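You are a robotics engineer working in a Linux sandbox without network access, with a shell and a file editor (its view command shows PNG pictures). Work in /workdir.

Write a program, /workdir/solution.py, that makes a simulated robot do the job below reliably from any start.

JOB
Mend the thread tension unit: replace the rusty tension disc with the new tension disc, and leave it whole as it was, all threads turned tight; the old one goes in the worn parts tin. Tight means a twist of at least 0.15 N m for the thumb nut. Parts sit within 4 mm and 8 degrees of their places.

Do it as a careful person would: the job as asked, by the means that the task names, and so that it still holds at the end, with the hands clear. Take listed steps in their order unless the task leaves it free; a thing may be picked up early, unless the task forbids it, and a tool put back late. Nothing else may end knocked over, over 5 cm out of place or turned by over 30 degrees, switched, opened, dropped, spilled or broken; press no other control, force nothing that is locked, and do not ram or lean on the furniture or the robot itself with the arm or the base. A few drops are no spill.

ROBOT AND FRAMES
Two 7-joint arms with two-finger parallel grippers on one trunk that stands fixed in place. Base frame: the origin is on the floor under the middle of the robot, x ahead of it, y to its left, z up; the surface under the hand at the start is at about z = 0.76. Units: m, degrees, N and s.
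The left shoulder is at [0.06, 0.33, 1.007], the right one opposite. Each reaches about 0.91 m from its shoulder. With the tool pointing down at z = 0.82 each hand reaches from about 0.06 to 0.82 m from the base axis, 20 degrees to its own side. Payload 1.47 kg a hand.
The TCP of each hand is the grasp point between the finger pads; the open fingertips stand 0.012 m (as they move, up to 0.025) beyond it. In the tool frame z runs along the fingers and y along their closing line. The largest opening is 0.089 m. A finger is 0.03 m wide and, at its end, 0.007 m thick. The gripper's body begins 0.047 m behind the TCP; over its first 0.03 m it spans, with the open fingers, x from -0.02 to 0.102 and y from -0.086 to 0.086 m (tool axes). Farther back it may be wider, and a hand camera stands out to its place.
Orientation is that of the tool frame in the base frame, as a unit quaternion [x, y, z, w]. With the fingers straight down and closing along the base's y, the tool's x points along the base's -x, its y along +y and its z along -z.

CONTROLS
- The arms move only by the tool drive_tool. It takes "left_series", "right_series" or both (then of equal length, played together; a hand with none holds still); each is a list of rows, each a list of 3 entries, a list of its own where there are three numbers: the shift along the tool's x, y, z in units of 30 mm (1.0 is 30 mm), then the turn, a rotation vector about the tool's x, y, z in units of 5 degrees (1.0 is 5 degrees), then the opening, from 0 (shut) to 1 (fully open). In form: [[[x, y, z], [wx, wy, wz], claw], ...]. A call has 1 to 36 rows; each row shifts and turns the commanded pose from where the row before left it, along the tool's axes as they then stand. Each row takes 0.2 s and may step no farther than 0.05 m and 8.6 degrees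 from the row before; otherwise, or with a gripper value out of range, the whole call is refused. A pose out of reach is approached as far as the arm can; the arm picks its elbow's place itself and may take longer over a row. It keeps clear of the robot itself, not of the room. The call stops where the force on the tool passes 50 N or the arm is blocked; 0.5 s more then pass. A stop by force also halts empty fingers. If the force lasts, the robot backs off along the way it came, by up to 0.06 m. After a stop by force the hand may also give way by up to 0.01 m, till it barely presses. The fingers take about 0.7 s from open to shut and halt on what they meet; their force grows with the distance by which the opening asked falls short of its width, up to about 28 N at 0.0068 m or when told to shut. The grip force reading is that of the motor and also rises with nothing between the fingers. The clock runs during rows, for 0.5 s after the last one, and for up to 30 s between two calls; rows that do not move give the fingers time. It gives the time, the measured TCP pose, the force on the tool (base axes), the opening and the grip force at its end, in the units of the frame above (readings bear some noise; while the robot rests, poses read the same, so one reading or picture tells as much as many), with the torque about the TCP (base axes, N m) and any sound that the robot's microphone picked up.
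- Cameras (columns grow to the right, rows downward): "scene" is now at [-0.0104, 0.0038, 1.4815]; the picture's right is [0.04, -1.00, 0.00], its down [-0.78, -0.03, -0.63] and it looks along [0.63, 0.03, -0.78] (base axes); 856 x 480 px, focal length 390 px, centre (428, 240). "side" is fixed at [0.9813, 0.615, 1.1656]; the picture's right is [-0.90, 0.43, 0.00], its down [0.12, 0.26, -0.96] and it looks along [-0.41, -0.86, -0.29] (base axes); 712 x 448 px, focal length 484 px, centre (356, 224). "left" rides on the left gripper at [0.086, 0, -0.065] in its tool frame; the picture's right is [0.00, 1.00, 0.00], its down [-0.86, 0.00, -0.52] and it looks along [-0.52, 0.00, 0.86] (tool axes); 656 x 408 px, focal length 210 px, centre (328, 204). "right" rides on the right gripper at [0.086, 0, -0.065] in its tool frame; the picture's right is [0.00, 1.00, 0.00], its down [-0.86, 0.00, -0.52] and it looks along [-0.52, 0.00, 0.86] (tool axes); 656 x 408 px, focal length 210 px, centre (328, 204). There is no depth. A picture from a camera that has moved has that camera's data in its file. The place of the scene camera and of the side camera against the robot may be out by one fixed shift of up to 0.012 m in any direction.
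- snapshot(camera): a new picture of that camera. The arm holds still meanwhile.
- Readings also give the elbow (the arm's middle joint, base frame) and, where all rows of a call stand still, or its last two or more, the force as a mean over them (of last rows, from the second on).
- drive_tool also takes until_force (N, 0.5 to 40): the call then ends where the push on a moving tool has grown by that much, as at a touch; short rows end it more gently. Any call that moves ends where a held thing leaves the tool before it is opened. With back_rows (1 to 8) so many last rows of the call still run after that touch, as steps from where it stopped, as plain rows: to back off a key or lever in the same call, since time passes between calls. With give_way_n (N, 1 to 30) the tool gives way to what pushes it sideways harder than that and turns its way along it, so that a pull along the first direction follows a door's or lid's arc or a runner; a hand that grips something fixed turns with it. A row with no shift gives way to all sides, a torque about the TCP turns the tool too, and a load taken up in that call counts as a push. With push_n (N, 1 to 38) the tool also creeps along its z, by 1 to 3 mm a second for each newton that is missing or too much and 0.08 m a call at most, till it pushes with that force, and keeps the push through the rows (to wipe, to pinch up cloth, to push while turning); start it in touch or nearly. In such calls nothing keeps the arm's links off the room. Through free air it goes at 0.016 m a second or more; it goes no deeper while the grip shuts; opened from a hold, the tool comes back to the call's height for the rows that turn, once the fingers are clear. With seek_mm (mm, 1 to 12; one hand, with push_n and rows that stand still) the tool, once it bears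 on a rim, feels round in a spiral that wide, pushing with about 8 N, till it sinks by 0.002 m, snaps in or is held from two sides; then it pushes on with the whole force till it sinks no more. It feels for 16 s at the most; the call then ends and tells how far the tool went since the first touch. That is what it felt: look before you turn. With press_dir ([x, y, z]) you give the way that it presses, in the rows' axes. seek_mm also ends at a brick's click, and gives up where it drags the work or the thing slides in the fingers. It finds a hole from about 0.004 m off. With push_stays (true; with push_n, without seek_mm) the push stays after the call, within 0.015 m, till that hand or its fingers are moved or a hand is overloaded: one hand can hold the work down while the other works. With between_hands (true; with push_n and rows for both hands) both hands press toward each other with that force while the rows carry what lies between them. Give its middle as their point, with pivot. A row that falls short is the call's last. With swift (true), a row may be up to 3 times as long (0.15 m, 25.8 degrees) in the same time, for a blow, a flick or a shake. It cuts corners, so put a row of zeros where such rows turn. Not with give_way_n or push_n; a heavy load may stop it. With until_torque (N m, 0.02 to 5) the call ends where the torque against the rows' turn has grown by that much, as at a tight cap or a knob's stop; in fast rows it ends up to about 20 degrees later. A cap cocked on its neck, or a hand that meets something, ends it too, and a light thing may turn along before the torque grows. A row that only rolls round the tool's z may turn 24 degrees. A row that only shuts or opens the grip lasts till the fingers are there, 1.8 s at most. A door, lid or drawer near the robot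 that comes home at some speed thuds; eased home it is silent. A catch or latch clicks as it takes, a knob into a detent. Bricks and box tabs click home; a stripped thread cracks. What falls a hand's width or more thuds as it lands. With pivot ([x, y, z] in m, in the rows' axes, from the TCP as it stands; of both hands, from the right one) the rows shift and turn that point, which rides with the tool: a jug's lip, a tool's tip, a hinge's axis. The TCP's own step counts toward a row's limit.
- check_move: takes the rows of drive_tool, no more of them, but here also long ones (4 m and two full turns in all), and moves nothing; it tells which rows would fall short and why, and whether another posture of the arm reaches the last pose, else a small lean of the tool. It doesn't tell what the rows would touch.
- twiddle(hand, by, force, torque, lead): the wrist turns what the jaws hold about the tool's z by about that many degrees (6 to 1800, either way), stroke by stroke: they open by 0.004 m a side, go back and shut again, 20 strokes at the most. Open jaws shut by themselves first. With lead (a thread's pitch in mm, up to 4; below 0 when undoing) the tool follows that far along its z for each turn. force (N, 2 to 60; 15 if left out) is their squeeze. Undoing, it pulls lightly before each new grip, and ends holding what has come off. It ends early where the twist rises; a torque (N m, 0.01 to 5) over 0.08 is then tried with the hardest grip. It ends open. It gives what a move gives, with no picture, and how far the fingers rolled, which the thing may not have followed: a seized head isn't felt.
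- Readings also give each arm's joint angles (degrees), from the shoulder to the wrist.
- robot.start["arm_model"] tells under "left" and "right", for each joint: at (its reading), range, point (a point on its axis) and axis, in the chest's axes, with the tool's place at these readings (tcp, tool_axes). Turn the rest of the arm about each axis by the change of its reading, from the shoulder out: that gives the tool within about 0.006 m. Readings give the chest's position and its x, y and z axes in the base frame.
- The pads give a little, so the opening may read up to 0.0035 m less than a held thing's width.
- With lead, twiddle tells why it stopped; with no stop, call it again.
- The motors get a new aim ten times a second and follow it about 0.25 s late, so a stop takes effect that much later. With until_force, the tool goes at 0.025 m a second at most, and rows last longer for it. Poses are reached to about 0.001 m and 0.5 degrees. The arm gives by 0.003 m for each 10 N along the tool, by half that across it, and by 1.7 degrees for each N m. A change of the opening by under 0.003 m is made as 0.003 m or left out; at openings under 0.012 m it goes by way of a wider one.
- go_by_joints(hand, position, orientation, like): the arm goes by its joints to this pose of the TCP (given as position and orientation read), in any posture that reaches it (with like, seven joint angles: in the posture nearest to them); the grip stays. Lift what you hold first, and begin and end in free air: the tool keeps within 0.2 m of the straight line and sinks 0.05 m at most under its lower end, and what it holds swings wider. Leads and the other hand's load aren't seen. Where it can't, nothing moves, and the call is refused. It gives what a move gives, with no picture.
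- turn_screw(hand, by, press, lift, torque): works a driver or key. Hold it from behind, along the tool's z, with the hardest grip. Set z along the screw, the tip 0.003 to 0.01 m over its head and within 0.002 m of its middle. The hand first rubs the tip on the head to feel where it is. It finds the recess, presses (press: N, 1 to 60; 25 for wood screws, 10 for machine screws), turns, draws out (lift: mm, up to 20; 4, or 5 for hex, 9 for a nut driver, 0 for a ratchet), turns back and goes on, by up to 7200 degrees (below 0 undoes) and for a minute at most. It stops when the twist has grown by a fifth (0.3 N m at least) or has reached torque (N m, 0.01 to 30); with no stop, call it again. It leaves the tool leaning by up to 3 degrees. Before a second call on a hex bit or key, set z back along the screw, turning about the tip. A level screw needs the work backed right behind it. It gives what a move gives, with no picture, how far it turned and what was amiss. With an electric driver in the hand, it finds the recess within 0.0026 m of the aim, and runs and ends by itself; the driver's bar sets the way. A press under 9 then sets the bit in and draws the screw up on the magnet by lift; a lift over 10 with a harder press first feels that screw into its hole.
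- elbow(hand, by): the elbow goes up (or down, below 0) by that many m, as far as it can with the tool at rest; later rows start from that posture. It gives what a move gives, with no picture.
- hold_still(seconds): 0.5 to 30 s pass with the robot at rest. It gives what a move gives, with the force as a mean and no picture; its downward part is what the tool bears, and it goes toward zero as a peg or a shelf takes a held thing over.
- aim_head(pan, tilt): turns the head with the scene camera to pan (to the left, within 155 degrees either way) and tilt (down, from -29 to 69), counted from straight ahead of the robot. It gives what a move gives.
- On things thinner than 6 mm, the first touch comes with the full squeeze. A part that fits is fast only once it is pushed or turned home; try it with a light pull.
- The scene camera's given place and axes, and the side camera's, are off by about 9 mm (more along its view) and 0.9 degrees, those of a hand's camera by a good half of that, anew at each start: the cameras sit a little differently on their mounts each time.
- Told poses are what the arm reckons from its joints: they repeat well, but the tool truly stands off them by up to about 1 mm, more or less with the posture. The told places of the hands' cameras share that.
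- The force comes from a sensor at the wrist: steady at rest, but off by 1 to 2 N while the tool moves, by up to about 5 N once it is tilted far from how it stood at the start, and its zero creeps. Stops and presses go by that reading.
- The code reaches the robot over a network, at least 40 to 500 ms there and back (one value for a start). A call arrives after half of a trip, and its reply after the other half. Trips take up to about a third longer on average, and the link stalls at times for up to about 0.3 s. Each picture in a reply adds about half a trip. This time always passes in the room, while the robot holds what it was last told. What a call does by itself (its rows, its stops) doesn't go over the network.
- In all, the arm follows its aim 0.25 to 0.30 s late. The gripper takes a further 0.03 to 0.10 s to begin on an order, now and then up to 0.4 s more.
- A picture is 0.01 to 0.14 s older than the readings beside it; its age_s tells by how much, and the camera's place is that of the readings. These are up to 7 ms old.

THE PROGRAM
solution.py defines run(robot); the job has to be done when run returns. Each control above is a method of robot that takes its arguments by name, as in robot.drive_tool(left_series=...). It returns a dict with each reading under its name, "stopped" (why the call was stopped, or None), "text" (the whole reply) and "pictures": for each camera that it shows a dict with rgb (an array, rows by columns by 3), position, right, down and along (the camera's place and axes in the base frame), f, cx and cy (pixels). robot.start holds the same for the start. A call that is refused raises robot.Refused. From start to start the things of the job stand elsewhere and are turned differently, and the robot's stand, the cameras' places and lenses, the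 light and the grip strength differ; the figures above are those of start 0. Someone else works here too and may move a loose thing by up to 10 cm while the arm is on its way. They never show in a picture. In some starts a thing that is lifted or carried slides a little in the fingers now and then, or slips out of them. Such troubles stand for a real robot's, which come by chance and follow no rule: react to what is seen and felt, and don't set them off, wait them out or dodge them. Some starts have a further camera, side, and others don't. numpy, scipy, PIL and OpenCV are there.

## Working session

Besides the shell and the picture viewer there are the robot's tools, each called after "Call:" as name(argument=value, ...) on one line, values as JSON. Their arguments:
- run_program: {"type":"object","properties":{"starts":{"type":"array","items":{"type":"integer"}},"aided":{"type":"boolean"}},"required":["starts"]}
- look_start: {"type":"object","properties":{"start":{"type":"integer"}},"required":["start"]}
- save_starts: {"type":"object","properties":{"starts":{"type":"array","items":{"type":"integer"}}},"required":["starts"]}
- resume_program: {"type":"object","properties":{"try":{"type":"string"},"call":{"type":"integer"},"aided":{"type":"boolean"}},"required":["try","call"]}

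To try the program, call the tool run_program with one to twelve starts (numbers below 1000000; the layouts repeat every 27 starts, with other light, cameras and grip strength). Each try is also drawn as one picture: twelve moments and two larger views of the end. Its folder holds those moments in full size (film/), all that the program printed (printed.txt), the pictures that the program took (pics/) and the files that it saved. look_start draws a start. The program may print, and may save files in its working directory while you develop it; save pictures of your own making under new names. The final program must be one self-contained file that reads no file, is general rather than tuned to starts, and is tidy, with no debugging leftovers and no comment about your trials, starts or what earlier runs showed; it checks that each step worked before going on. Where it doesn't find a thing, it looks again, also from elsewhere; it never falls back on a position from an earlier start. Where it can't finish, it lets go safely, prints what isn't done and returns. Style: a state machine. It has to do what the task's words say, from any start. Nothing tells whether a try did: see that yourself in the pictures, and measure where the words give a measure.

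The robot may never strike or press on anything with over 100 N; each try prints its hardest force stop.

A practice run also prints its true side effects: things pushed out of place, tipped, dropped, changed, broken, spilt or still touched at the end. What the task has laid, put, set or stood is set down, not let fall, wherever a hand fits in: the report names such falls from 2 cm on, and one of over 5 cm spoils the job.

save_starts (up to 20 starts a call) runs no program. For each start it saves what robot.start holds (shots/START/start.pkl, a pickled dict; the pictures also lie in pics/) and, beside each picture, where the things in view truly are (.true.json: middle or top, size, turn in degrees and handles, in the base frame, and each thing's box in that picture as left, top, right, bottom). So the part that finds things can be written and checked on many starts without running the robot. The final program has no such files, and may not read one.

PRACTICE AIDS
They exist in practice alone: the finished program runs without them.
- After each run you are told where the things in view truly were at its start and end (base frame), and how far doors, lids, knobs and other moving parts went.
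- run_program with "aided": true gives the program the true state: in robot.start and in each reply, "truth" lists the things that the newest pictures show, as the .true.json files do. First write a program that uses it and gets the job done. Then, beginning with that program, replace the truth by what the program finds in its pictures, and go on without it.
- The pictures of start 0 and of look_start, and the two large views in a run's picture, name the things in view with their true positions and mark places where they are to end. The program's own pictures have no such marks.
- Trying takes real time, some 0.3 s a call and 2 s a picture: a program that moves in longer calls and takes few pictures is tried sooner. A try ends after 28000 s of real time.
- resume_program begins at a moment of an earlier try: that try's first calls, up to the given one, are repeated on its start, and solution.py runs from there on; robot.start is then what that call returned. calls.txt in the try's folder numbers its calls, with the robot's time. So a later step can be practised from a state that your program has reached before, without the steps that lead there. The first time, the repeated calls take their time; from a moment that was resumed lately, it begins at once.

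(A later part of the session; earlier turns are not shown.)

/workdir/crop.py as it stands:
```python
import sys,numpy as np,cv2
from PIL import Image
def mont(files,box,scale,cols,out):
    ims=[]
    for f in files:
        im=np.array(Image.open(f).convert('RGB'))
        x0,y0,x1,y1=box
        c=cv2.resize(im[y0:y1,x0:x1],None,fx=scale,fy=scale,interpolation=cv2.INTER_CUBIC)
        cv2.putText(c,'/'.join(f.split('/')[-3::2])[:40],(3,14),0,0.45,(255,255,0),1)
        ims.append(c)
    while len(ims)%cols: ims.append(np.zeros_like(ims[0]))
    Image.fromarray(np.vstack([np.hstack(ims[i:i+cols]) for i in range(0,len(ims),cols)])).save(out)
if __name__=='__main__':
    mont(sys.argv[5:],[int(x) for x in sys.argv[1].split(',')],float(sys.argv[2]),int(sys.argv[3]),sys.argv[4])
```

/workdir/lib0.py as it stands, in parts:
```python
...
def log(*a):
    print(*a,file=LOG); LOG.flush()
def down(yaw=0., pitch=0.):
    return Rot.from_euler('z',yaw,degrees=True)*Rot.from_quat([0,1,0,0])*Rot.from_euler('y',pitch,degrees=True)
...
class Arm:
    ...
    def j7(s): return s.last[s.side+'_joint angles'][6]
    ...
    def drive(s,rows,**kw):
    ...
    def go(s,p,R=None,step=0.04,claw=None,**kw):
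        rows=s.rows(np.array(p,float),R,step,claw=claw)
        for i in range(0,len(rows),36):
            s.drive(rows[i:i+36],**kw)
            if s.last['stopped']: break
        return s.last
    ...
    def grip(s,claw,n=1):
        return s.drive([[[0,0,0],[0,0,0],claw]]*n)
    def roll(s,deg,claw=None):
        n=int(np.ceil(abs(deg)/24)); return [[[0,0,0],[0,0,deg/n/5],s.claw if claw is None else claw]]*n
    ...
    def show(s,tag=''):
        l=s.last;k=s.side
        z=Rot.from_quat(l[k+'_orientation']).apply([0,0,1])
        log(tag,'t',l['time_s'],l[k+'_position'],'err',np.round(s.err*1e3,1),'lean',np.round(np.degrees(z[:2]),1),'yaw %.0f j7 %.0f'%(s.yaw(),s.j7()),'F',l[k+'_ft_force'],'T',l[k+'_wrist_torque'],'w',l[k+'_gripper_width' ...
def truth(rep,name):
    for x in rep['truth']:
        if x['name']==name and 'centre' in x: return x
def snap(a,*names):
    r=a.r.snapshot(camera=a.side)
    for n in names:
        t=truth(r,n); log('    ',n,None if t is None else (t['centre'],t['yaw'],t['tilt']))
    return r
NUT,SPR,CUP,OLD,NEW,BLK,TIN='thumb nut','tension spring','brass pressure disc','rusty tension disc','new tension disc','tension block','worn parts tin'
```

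```bash
cd /workdir; d=$(ls -d runs/* | tail -1); echo $d; cat $d/log.txt | sed 's/stopped in row.*as was asked.*/TOUCH/' | cut -c1-420; tail -2 $d/calls.txt;  python3 crop.py 248,130,408,350 1.65 6 pics/m1.png $(ls $d/pics/*_right.png)
```

```text
runs/011_start0
cup down t 124.9 [0.4785, -0.1576, 0.7882] err [ 0.4  0.5 13.2] lean [ 0.2 -0.1] yaw -0 j7 -110 F [0.0, 0.1, 0.5] T [-0.02, 0.01, 0.01] w 0.0307 27.7 ["TOUCH
     brass pressure disc ([0.478, -0.157, 0.764], -105.0, 0)
     rusty tension disc ([0.588, -0.108, 0.795], -105.0, 0)
old t 133.3 [0.5877, -0.1082, 0.8166] err [-0.1 -0.2  0.2] lean [-0.2 -0. ] yaw 0 j7 -120 F [0.0, 0.1, 0.1] T [0.01, 0.0, 0.01] w 0.0385 27.8 []
lifted t 135.4 [0.5881, -0.1082, 0.8718] err [ 0.3 -0.2 -0.2] lean [-0.2  0.1] yaw 0 j7 -122 F [0.0, 0.2, -0.4] T [-0.03, 0.01, 0.01] w 0.0385 28.0 []
     rusty tension disc ([0.588, -0.108, 0.85], -105.0, 1)
old down t 140.9 [0.5243, 0.0505, 0.7894] err [ 0.5  0.4 14.4] lean [-0.   0.2] yaw 20 j7 -125 F [-0.1, 0.5, 0.3] T [-0.05, 0.0, 0.01] w 0.0385 27.9 ["TOUCH
     rusty tension disc ([0.524, 0.051, 0.768], -85.0, 0)
new t 152.5 [0.6869, -0.0868, 0.7863] err [-0.  -0.2  0.6] lean [-0.1 -0.1] yaw -60 j7 -73 F [0.1, 0.4, 0.2] T [-0.06, 0.01, 0.01] w 0.0387 27.7 []
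     new tension disc ([0.589, -0.107, 0.85], -107.0, 0)
try 0 0 t 159.6 [0.5881, -0.1075, 0.8538] err [0.2 0.5 8.8] lean [-0.  -0.1] yaw -0 j7 -120 F [-0.5, -0.2, 0.2] T [-0.05, 0.01, 0.02] w 0.0387 27.8 ["TOUCH
try 0.001 0 t 163.1 [0.5896, -0.1072, 0.8544] err [0.5 0.6 9.4] lean [-0.  -0.1] yaw -0 j7 -120 F [-0.1, 0.3, 0.3] T [-0.02, 0.02, 0.02] w 0.0387 27.6 ["TOUCH
try -0.001 0 t 166.6 [0.5869, -0.1082, 0.8443] err [ 0.1 -0.2 -0.7] lean [ 0.  -0.1] yaw 0 j7 -120 F [-0.3, 0.2, -0.5] T [-0.04, -0.05, 0.0] w 0.0387 27.7 []
try 0 0.001 t 170.1 [0.5877, -0.1074, 0.8536] err [-0.2 -0.3  8.6] lean [0.  0.3] yaw -0 j7 -120 F [-0.6, -0.3, 0.2] T [-0.07, -0.02, 0.02] w 0.0387 27.6 ["TOUCH
try 0 -0.001 t 173.7 [0.588, -0.1089, 0.845] err [-0.1  0.1  0. ] lean [-0.  -0.2] yaw -0 j7 -120 F [-0.1, 0.5, 0.0] T [-0.04, -0.02, 0.01] w 0.0387 28.3 []
try 0.002 0 t 177.5 [0.5901, -0.1073, 0.8542] err [0.1 0.7 9.2] lean [ 0.  -0.1] yaw 0 j7 -121 F [-0.1, 0.4, 0.4] T [-0.04, -0.01, 0.0] w 0.0387 27.9 ["TOUCH
try -0.002 0 t 180.9 [0.5859, -0.1074, 0.8542] err [0.  0.5 9.2] lean [0.  0.3] yaw -0 j7 -120 F [-0.2, 0.2, 0.6] T [-0.04, -0.04, 0.0] w 0.0387 28.0 ["TOUCH
try 0 0.002 t 184.3 [0.5883, -0.1061, 0.8539] err [0.2 0.1 8.9] lean [ 0.  -0.2] yaw 0 j7 -121 F [-0.1, 0.3, 0.4] T [-0.03, -0.01, 0.01] w 0.0387 28.3 ["TOUCH
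try 0 -0.002 t 188.3 [0.5874, -0.1091, 0.847] err [-0.7  0.8  2. ] lean [-0.  -0.2] yaw -0 j7 -120 F [-0.2, 1.5, -0.5] T [-0.02, -0.02, 0.0] w 0.0387 27.6 ["TOUCH
try 0.003 0 t 192.0 [0.5918, -0.1083, 0.8543] err [ 0.7 -0.2  9.3] lean [-0.   0.3] yaw 0 j7 -122 F [-0.1, 0.1, 0.7] T [-0.03, -0.02, 0.02] w 0.0387 28.0 ["TOUCH
try 0 0.003 t 195.4 [0.5881, -0.1041, 0.854] err [0.1 0.9 9. ] lean [-0.  -0.2] yaw -0 j7 -120 F [-0.2, 0.3, 0.5] T [-0.05, -0.02, 0.0] w 0.0387 27.8 ["TOUCH
   try t 198.8 [0.5896, -0.1067, 0.8539] err [-0.2 -0.6  8.9] lean [-0.   0.3] yaw 0 j7 -121 F [-0.2, 0.5, 0.6] T [-0.04, -0.04, 0.0] w 0.0387 28.1 ["TOUCH
seek t 207.8 [0.5874, -0.109, 0.8177] err [ -2.2  -2.3 -36.2] lean [0.2 0.1] yaw 0 j7 -120 F [-0.1, 0.1, 0.6] T [-0.05, -0.02, 0.02] w 0.0387 27.7 ['the right tool went since the first touch: [-0.0023, -0.0024, -0.0364]', 'stopped in row 3 (right hand): it sank and bears again, or is held from two sides; the commanded pose is now the measured one']
     new tension disc ([0.588, -0.108, 0.795], -105.0, 0)
     tension block ([0.588, -0.108, 0.796], -106.0, 0)
seated t 209.2 [0.5875, -0.1086, 0.8177] err [ 0.1  0.4 17.7] lean [0.2 0.1] yaw 0 j7 -120 F [-0.1, 0.5, 0.1] T [-0.05, -0.02, 0.02] w 0.0387 27.1 ["TOUCH
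     new tension disc ([0.588, -0.108, 0.795], -105.0, 0)
     tension block ([0.588, -0.108, 0.796], -106.0, 0)
     new tension disc ([0.588, -0.108, 0.795], -105.0, 0)
     brass pressure disc ([0.589, -0.107, 0.845], -105.0, 1)
cup on t 223.1 [0.5884, -0.1078, 0.8626] err [ 0.3  0.2 42.6] lean [0.  0.1] yaw -0 j7 -121 F [-0.3, 0.4, 0.5] T [-0.04, -0.02, 0.02] w 0.0307 27.7 ["TOUCH
     brass pressure disc ([0.617, -0.097, 0.793], -33.0, 137)
     tension spring ([0.588, -0.107, 0.85], -106.0, 0)
spring on t 239.3 [0.5873, -0.1076, 0.8313] err [-0.7  0.4 11.3] lean [0. 0.] yaw 0 j7 -121 F [-0.5, 0.4, 0.5] T [-0.04, -0.02, 0.02] w 0.0135 17.9 ["TOUCH
     tension spring ([0.588, -0.107, 0.809], -106.0, 0)
     thumb nut ([0.587, -0.108, 0.853], 29.0, 1)
163 250.0 s drive_tool
164 250.2 s snapshot
```

View /workdir/pics/m1.png

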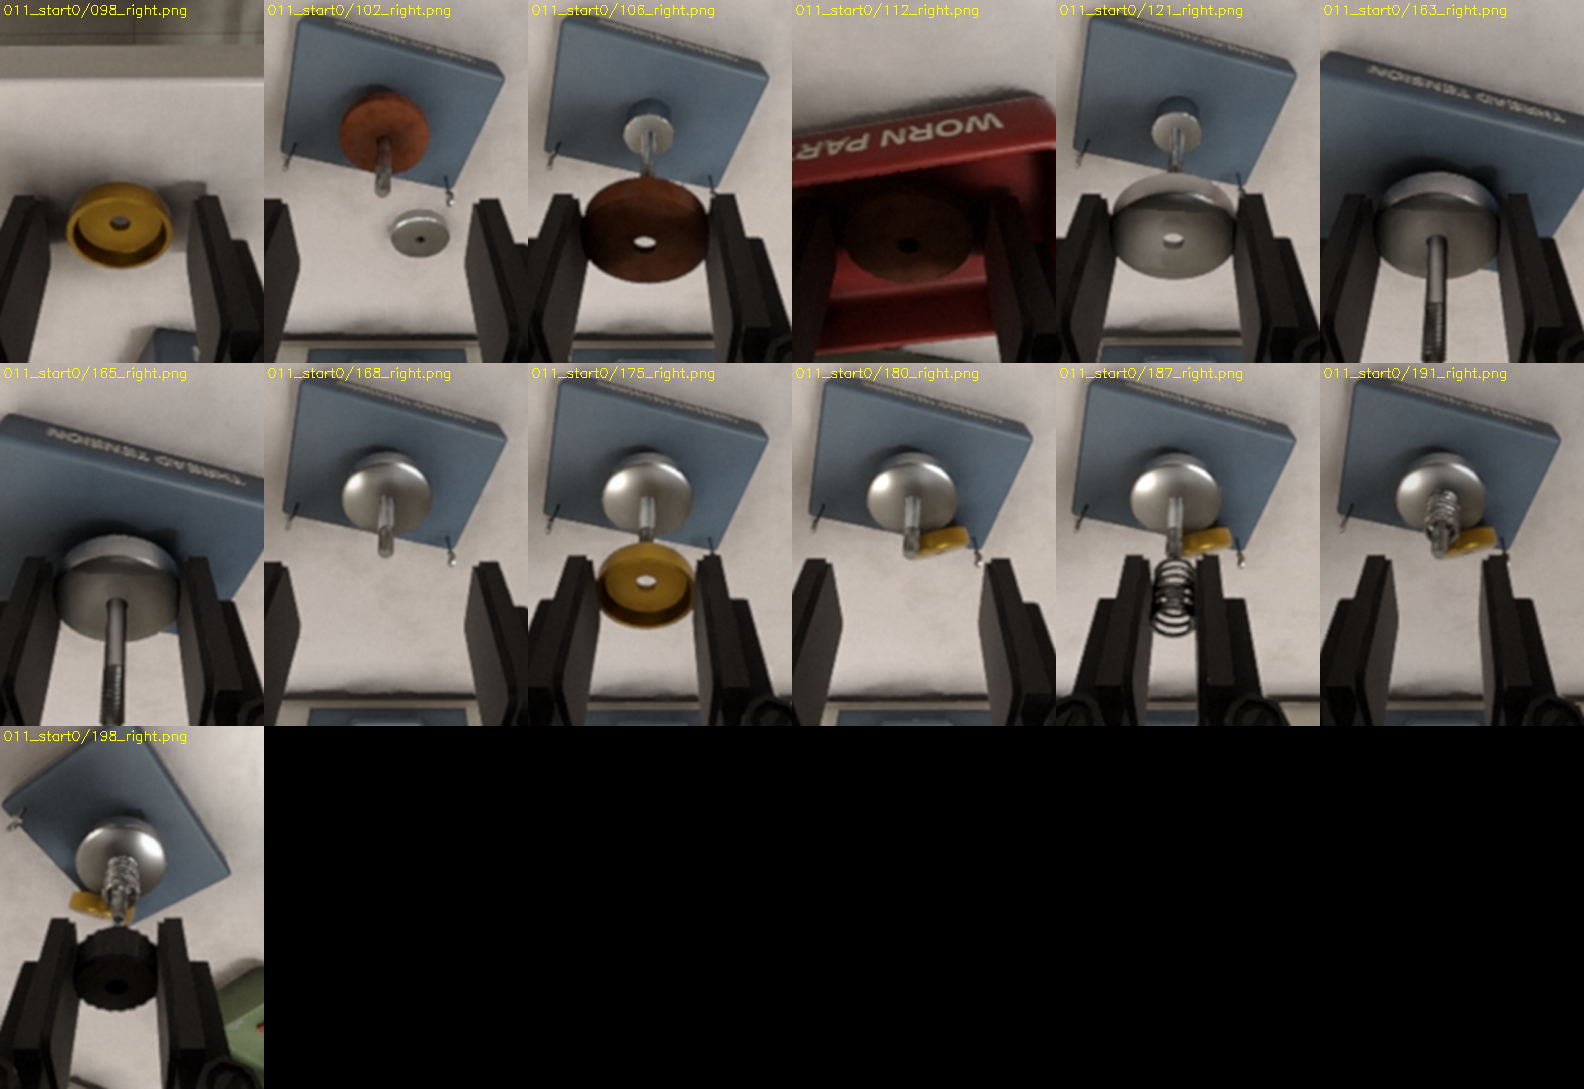

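```bash
cd /workdir; grep -n -B3 " 223.1 s" runs/011_start0/calls.txt; cat lib0.py > solution.py; cat >> solution.py <<'E'
def run(robot):
    b=np.array([0.588,-0.108,0])
    p1=np.array([0.5586,-0.228,0]); p2=b+[-0.11,-0.05,0]; p3=b+[-0.11,-0.12,0]
    a=Arm(robot,'right')
    a.z(0.82,step=0.004,until_force=3); a.show('cup on')
    if a.p[2]>0.85:
        a.drive([[[0,0,0],[0,0,0],0]]*3,push_n=4,seek_mm=4); a.show('seek'); snap(a,CUP,BLK)
    a.grip(0.5); a.z(0.872); snap(a,CUP)
    a.go(p3+[0,0,0.872],down(0),claw=0.3); a.z(0.792); a.grip(0.1); a.z(0.872); a.go(b+[0,0,0.872]); snap(a,SPR)
    a.z(0.82,step=0.004,until_force=2); a.show('spring on'); a.grip(0.3); a.z(0.872); snap(a,SPR)
    a.go(p1+[0,0,0.872],down(0),claw=0.42); a.z(0.7865); a.grip(0); a.z(0.872); a.go(b+[0,0,0.872],down(35)); snap(a,NUT)
    a.z(0.85,step=0.003,until_force=2); a.show('nut touch'); snap(a,NUT)
    a.drive(a.roll(160),push_n=4); a.show('turn'); snap(a,NUT)
    a.drive(a.roll(160),push_n=4); a.show('turn'); snap(a,NUT)
    z=a.p[2]; a.z(z+0.003,step=0.003); a.show('pull'); snap(a,NUT)
    if a.last['right_ft_force'][2]>-2: return
    a.z(z,step=0.003)
    for i in range(8):
        a.drive([[[0,0,0],[0,0,0],0.42]]+[[[0,0,0.0306],[0,0,0],0.42]]+a.roll(-160-a.j7(),0.42))
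        a.grip(0)
        if i<4: a.drive(a.roll(330),until_torque=0.15)
        else: a.drive([[[0,0,0],[0,0,2],0]]*33,until_torque=0.12)
        a.show('turn'); snap(a,NUT,BLK)
        if a.last['stopped']: break
    for i in range(10):
        a.drive([[[0,0,0],[0,0,0.6],0]]+[[[0,0,0],[0,0,0],0]]*2); a.show('more'); log(truth(a.last,NUT)['yaw'],truth(a.last,BLK)['yaw'])
E
```

```text
142-142 220.8 s drive_tool
143-143 220.9 s snapshot
144-144 221.9 s drive_tool
145:145 223.1 s drive_tool
```

Call:
resume_program(try="runs/011_start0", call=144, aided=true)

```text
start 0: the program ran to its end; ended at 276 s after 30 calls; force stops 0; side effects: tu nut is still touched; picture: runs/012_start0/film.png
truly, at the start (base frame, m): tension block middle [0.588, -0.108, 0.796], turned -106.0 degrees; new tension disc middle [0.687, -0.087, 0.764], turned -167.0 degrees; brass pressure disc middle [0.588, -0.108, 0.803], turned -106.0 degrees; tension spring middle [0.588, -0.108, 0.812], turned -106.0 degrees; thumb nut middle [0.588, -0.108, 0.83], turned -106.0 degrees; rusty tension disc middle [0.588, -0.108, 0.795], turned -106.0 degrees; worn parts tin top [0.524, 0.05, 0.764], turned -59.0 degrees; worn parts tin middle [0.524, 0.05, 0.771], turned -59.0 degrees; felt offcut middle [0.638, 0.09, 0.765], turned -20.0 degrees; scrap tray middle [0.65, 0.09, 0.775], turned -90.0 degrees; felt offcut middle [0.665, 0.124, 0.765], turned -90.0 degrees; felt offcut middle [0.662, 0.056, 0.765], turned 50.0 degrees; reverse button middle [0.85, 0.017, 0.978], slid to -0.0 (shut 0.0, open 0.003); start stop button middle [0.85, 0.017, 0.942], slid to -0.0 (shut 0.0, open 0.003); stitch length dial middle [0.844, -0.249, 0.978], turned to -20.0 degrees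 (shut -60.0, open 60.0); bobbin cover middle [0.823, 0.01, 0.829], slid to 0.0 (shut 0.0, open 0.034)
truly, at the end (base frame, m): tension block middle [0.588, -0.108, 0.796], turned -106.0 degrees; new tension disc middle [0.588, -0.108, 0.803], turned -105.0 degrees; brass pressure disc middle [0.478, -0.157, 0.764], turned -105.0 degrees; tension spring middle [0.588, -0.107, 0.817], turned -108.0 degrees; thumb nut middle [0.588, -0.108, 0.836], turned 63.0 degrees; rusty tension disc middle [0.588, -0.108, 0.795], turned -108.0 degrees; worn parts tin top [0.525, 0.045, 0.764], turned -60.0 degrees; worn parts tin middle [0.525, 0.045, 0.771], turned -60.0 degrees; felt offcut middle [0.662, 0.056, 0.765], turned 50.0 degrees; felt offcut middle [0.638, 0.09, 0.765], turned -20.0 degrees; scrap tray middle [0.65, 0.09, 0.775], turned -90.0 degrees; felt offcut middle [0.665, 0.124, 0.765], turned -90.0 degrees; power switch middle [0.805, -0.239, 0.796], slid to 0.0 (shut 0.0, open 0.022); accessory drawer middle [0.842, -0.11, 0.788], slid to 0.0 (shut 0.0, open 0.065); bobbin cover middle [0.823, 0.01, 0.829], slid to 0.0 (shut 0.0, open 0.034); speed slider middle [0.845, -0.1, 0.983], slid to 0.0 (shut 0.0, open 0.04)
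truly, parts that move: reverse button slides from 0 (shut) to 3 (open) mm: -0 at the start, -0 to -0 on the way, -0 at the end; start stop button slides from 0 (shut) to 3 (open) mm: -0 at the start, -0 to -0 on the way, -0 at the end; stitch length dial turns from -60 (shut) to 60 (open) degrees: -20 at the start, -20 to -20 on the way, -20 at the end; bobbin cover slides from 0 (shut) to 34 (open) mm: 0 at the start, 0 to 0 on the way, 0 at the end; power switch slides from 0 (shut) to 22 (open) mm: 0 at the start, 0 to 0 on the way, 0 at the end; accessory drawer slides from 0 (shut) to 65 (open) mm: 0 at the start, 0 to 0 on the way, 0 at the end; presser foot lever turns from 0 (shut) to 55 (open) degrees: -0 at the start, -0 to -0 on the way, -0 at the end; stitch pattern dial turns from -60 (shut) to 60 (open) degrees: -60 at the start, -60 to -60 on the way, -60 at the end
```

```bash
cd /workdir; d=$(ls -d runs/* | tail -1); echo $d; cat $d/log.txt | sed 's/stopped in row.*force on the tool changed by as much as was asked.*/TOUCH/' | cut -c1-380; tail -2 $d/calls.txt
```

```text
runs/012_start0
cup on t 221.3 [0.5883, -0.1069, 0.8571] err [ 0.3  0.3 37.1] lean [-0.2  0.1] yaw -0 j7 -122 F [-0.4, 0.2, 0.6] T [-0.05, -0.04, 0.03] w 0.0 17.9 ["TOUCH
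seek t 238.7 [0.588, -0.1118, 0.8571] err [-0.3 -4.9  0. ] lean [-0.2  0.1] yaw -0 j7 -122 F [-0.5, -0.5, 4.4] T [-0.07, 0.0, 0.03] w 0.0 18.0 ['the right tool went since the first touch: [-0.0002, -0.0049, 0.0]']
     brass pressure disc ([0.478, -0.157, 0.764], -105.0, 0)
     tension block ([0.588, -0.108, 0.796], -106.0, 0)
     brass pressure disc ([0.478, -0.157, 0.764], -105.0, 0)
     tension spring ([0.588, -0.107, 0.85], -108.0, 0)
spring on t 254.0 [0.5881, -0.1071, 0.8388] err [-0.   0.9 18.8] lean [0.2 0.1] yaw 0 j7 -121 F [-0.3, 0.3, 0.4] T [-0.01, -0.03, 0.02] w 0.0135 15.6 ["TOUCH
     tension spring ([0.588, -0.107, 0.817], -108.0, 0)
     thumb nut ([0.588, -0.107, 0.854], 24.0, 1)
nut touch t 268.8 [0.5879, -0.1082, 0.8582] err [-0.  -0.2  8.2] lean [-0.3 -0.1] yaw 35 j7 -156 F [-0.7, -0.2, 0.7] T [-0.02, -0.03, 0.01] w 0.0248 27.7 ["TOUCH
     thumb nut ([0.589, -0.107, 0.839], 24.0, 1)
turn t 271.4 [0.5878, -0.1077, 0.8547] err [-0.1  0.5 -3.5] lean [0.2 0.1] yaw -125 j7 -3 F [-1.0, 1.1, 3.9] T [-0.07, -0.02, 0.02] w 0.0248 27.7 []
     thumb nut ([0.588, -0.108, 0.836], -137.0, 0)
turn t 274.0 [0.5872, -0.1083, 0.8541] err [-0.6 -0.6 -0.6] lean [-0.3 -0. ] yaw 75 j7 146 F [-2.8, -0.3, 5.0] T [-0.06, 0.0, 0.03] w 0.0248 28.2 []
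     thumb nut ([0.588, -0.108, 0.836], 63.0, 0)
pull t 275.4 [0.5872, -0.1084, 0.8542] err [ 0.  -0.1 -2.9] lean [-0.1  0.1] yaw 75 j7 147 F [-2.9, 0.9, -0.6] T [-0.06, -0.1, -0.01] w 0.0248 27.6 []
     thumb nut ([0.588, -0.108, 0.836], 63.0, 0)
173 275.4 s drive_tool
174 275.5 s snapshot
```

```bash
cd /workdir; cat > t1.py <<'E'
import pickle,numpy as np,cv2
from PIL import Image
def ortho(c,z,x0,x1,y0,y1,res):
    X,Y=np.meshgrid(np.arange(x1,x0,-res),np.arange(y1,y0,-res),indexing='ij')
    P=np.stack([X,Y,np.full_like(X,z)],-1)-c['position']
    d=np.maximum(P@c['along'],1e-3)
    u=c['cx']+c['f']*(P@c['right'])/d-0.5; v=c['cy']+c['f']*(P@c['down'])/d-0.5
    return cv2.remap(c['rgb'],u.astype('f4'),v.astype('f4'),cv2.INTER_LINEAR)
rows=[]
for s in (3,6,14,23):
    st=pickle.load(open(f'shots/{s}/start.pkl','rb'))
    rows.append(np.hstack([ortho(st['pictures'][k],0.76,0.3,1.05,-0.65,0.42,0.002) for k in('scene','left','right')]))
Image.fromarray(np.vstack(rows)).save('pics/m1.png')
E
python3 t1.py
```

```text
(no output)
```

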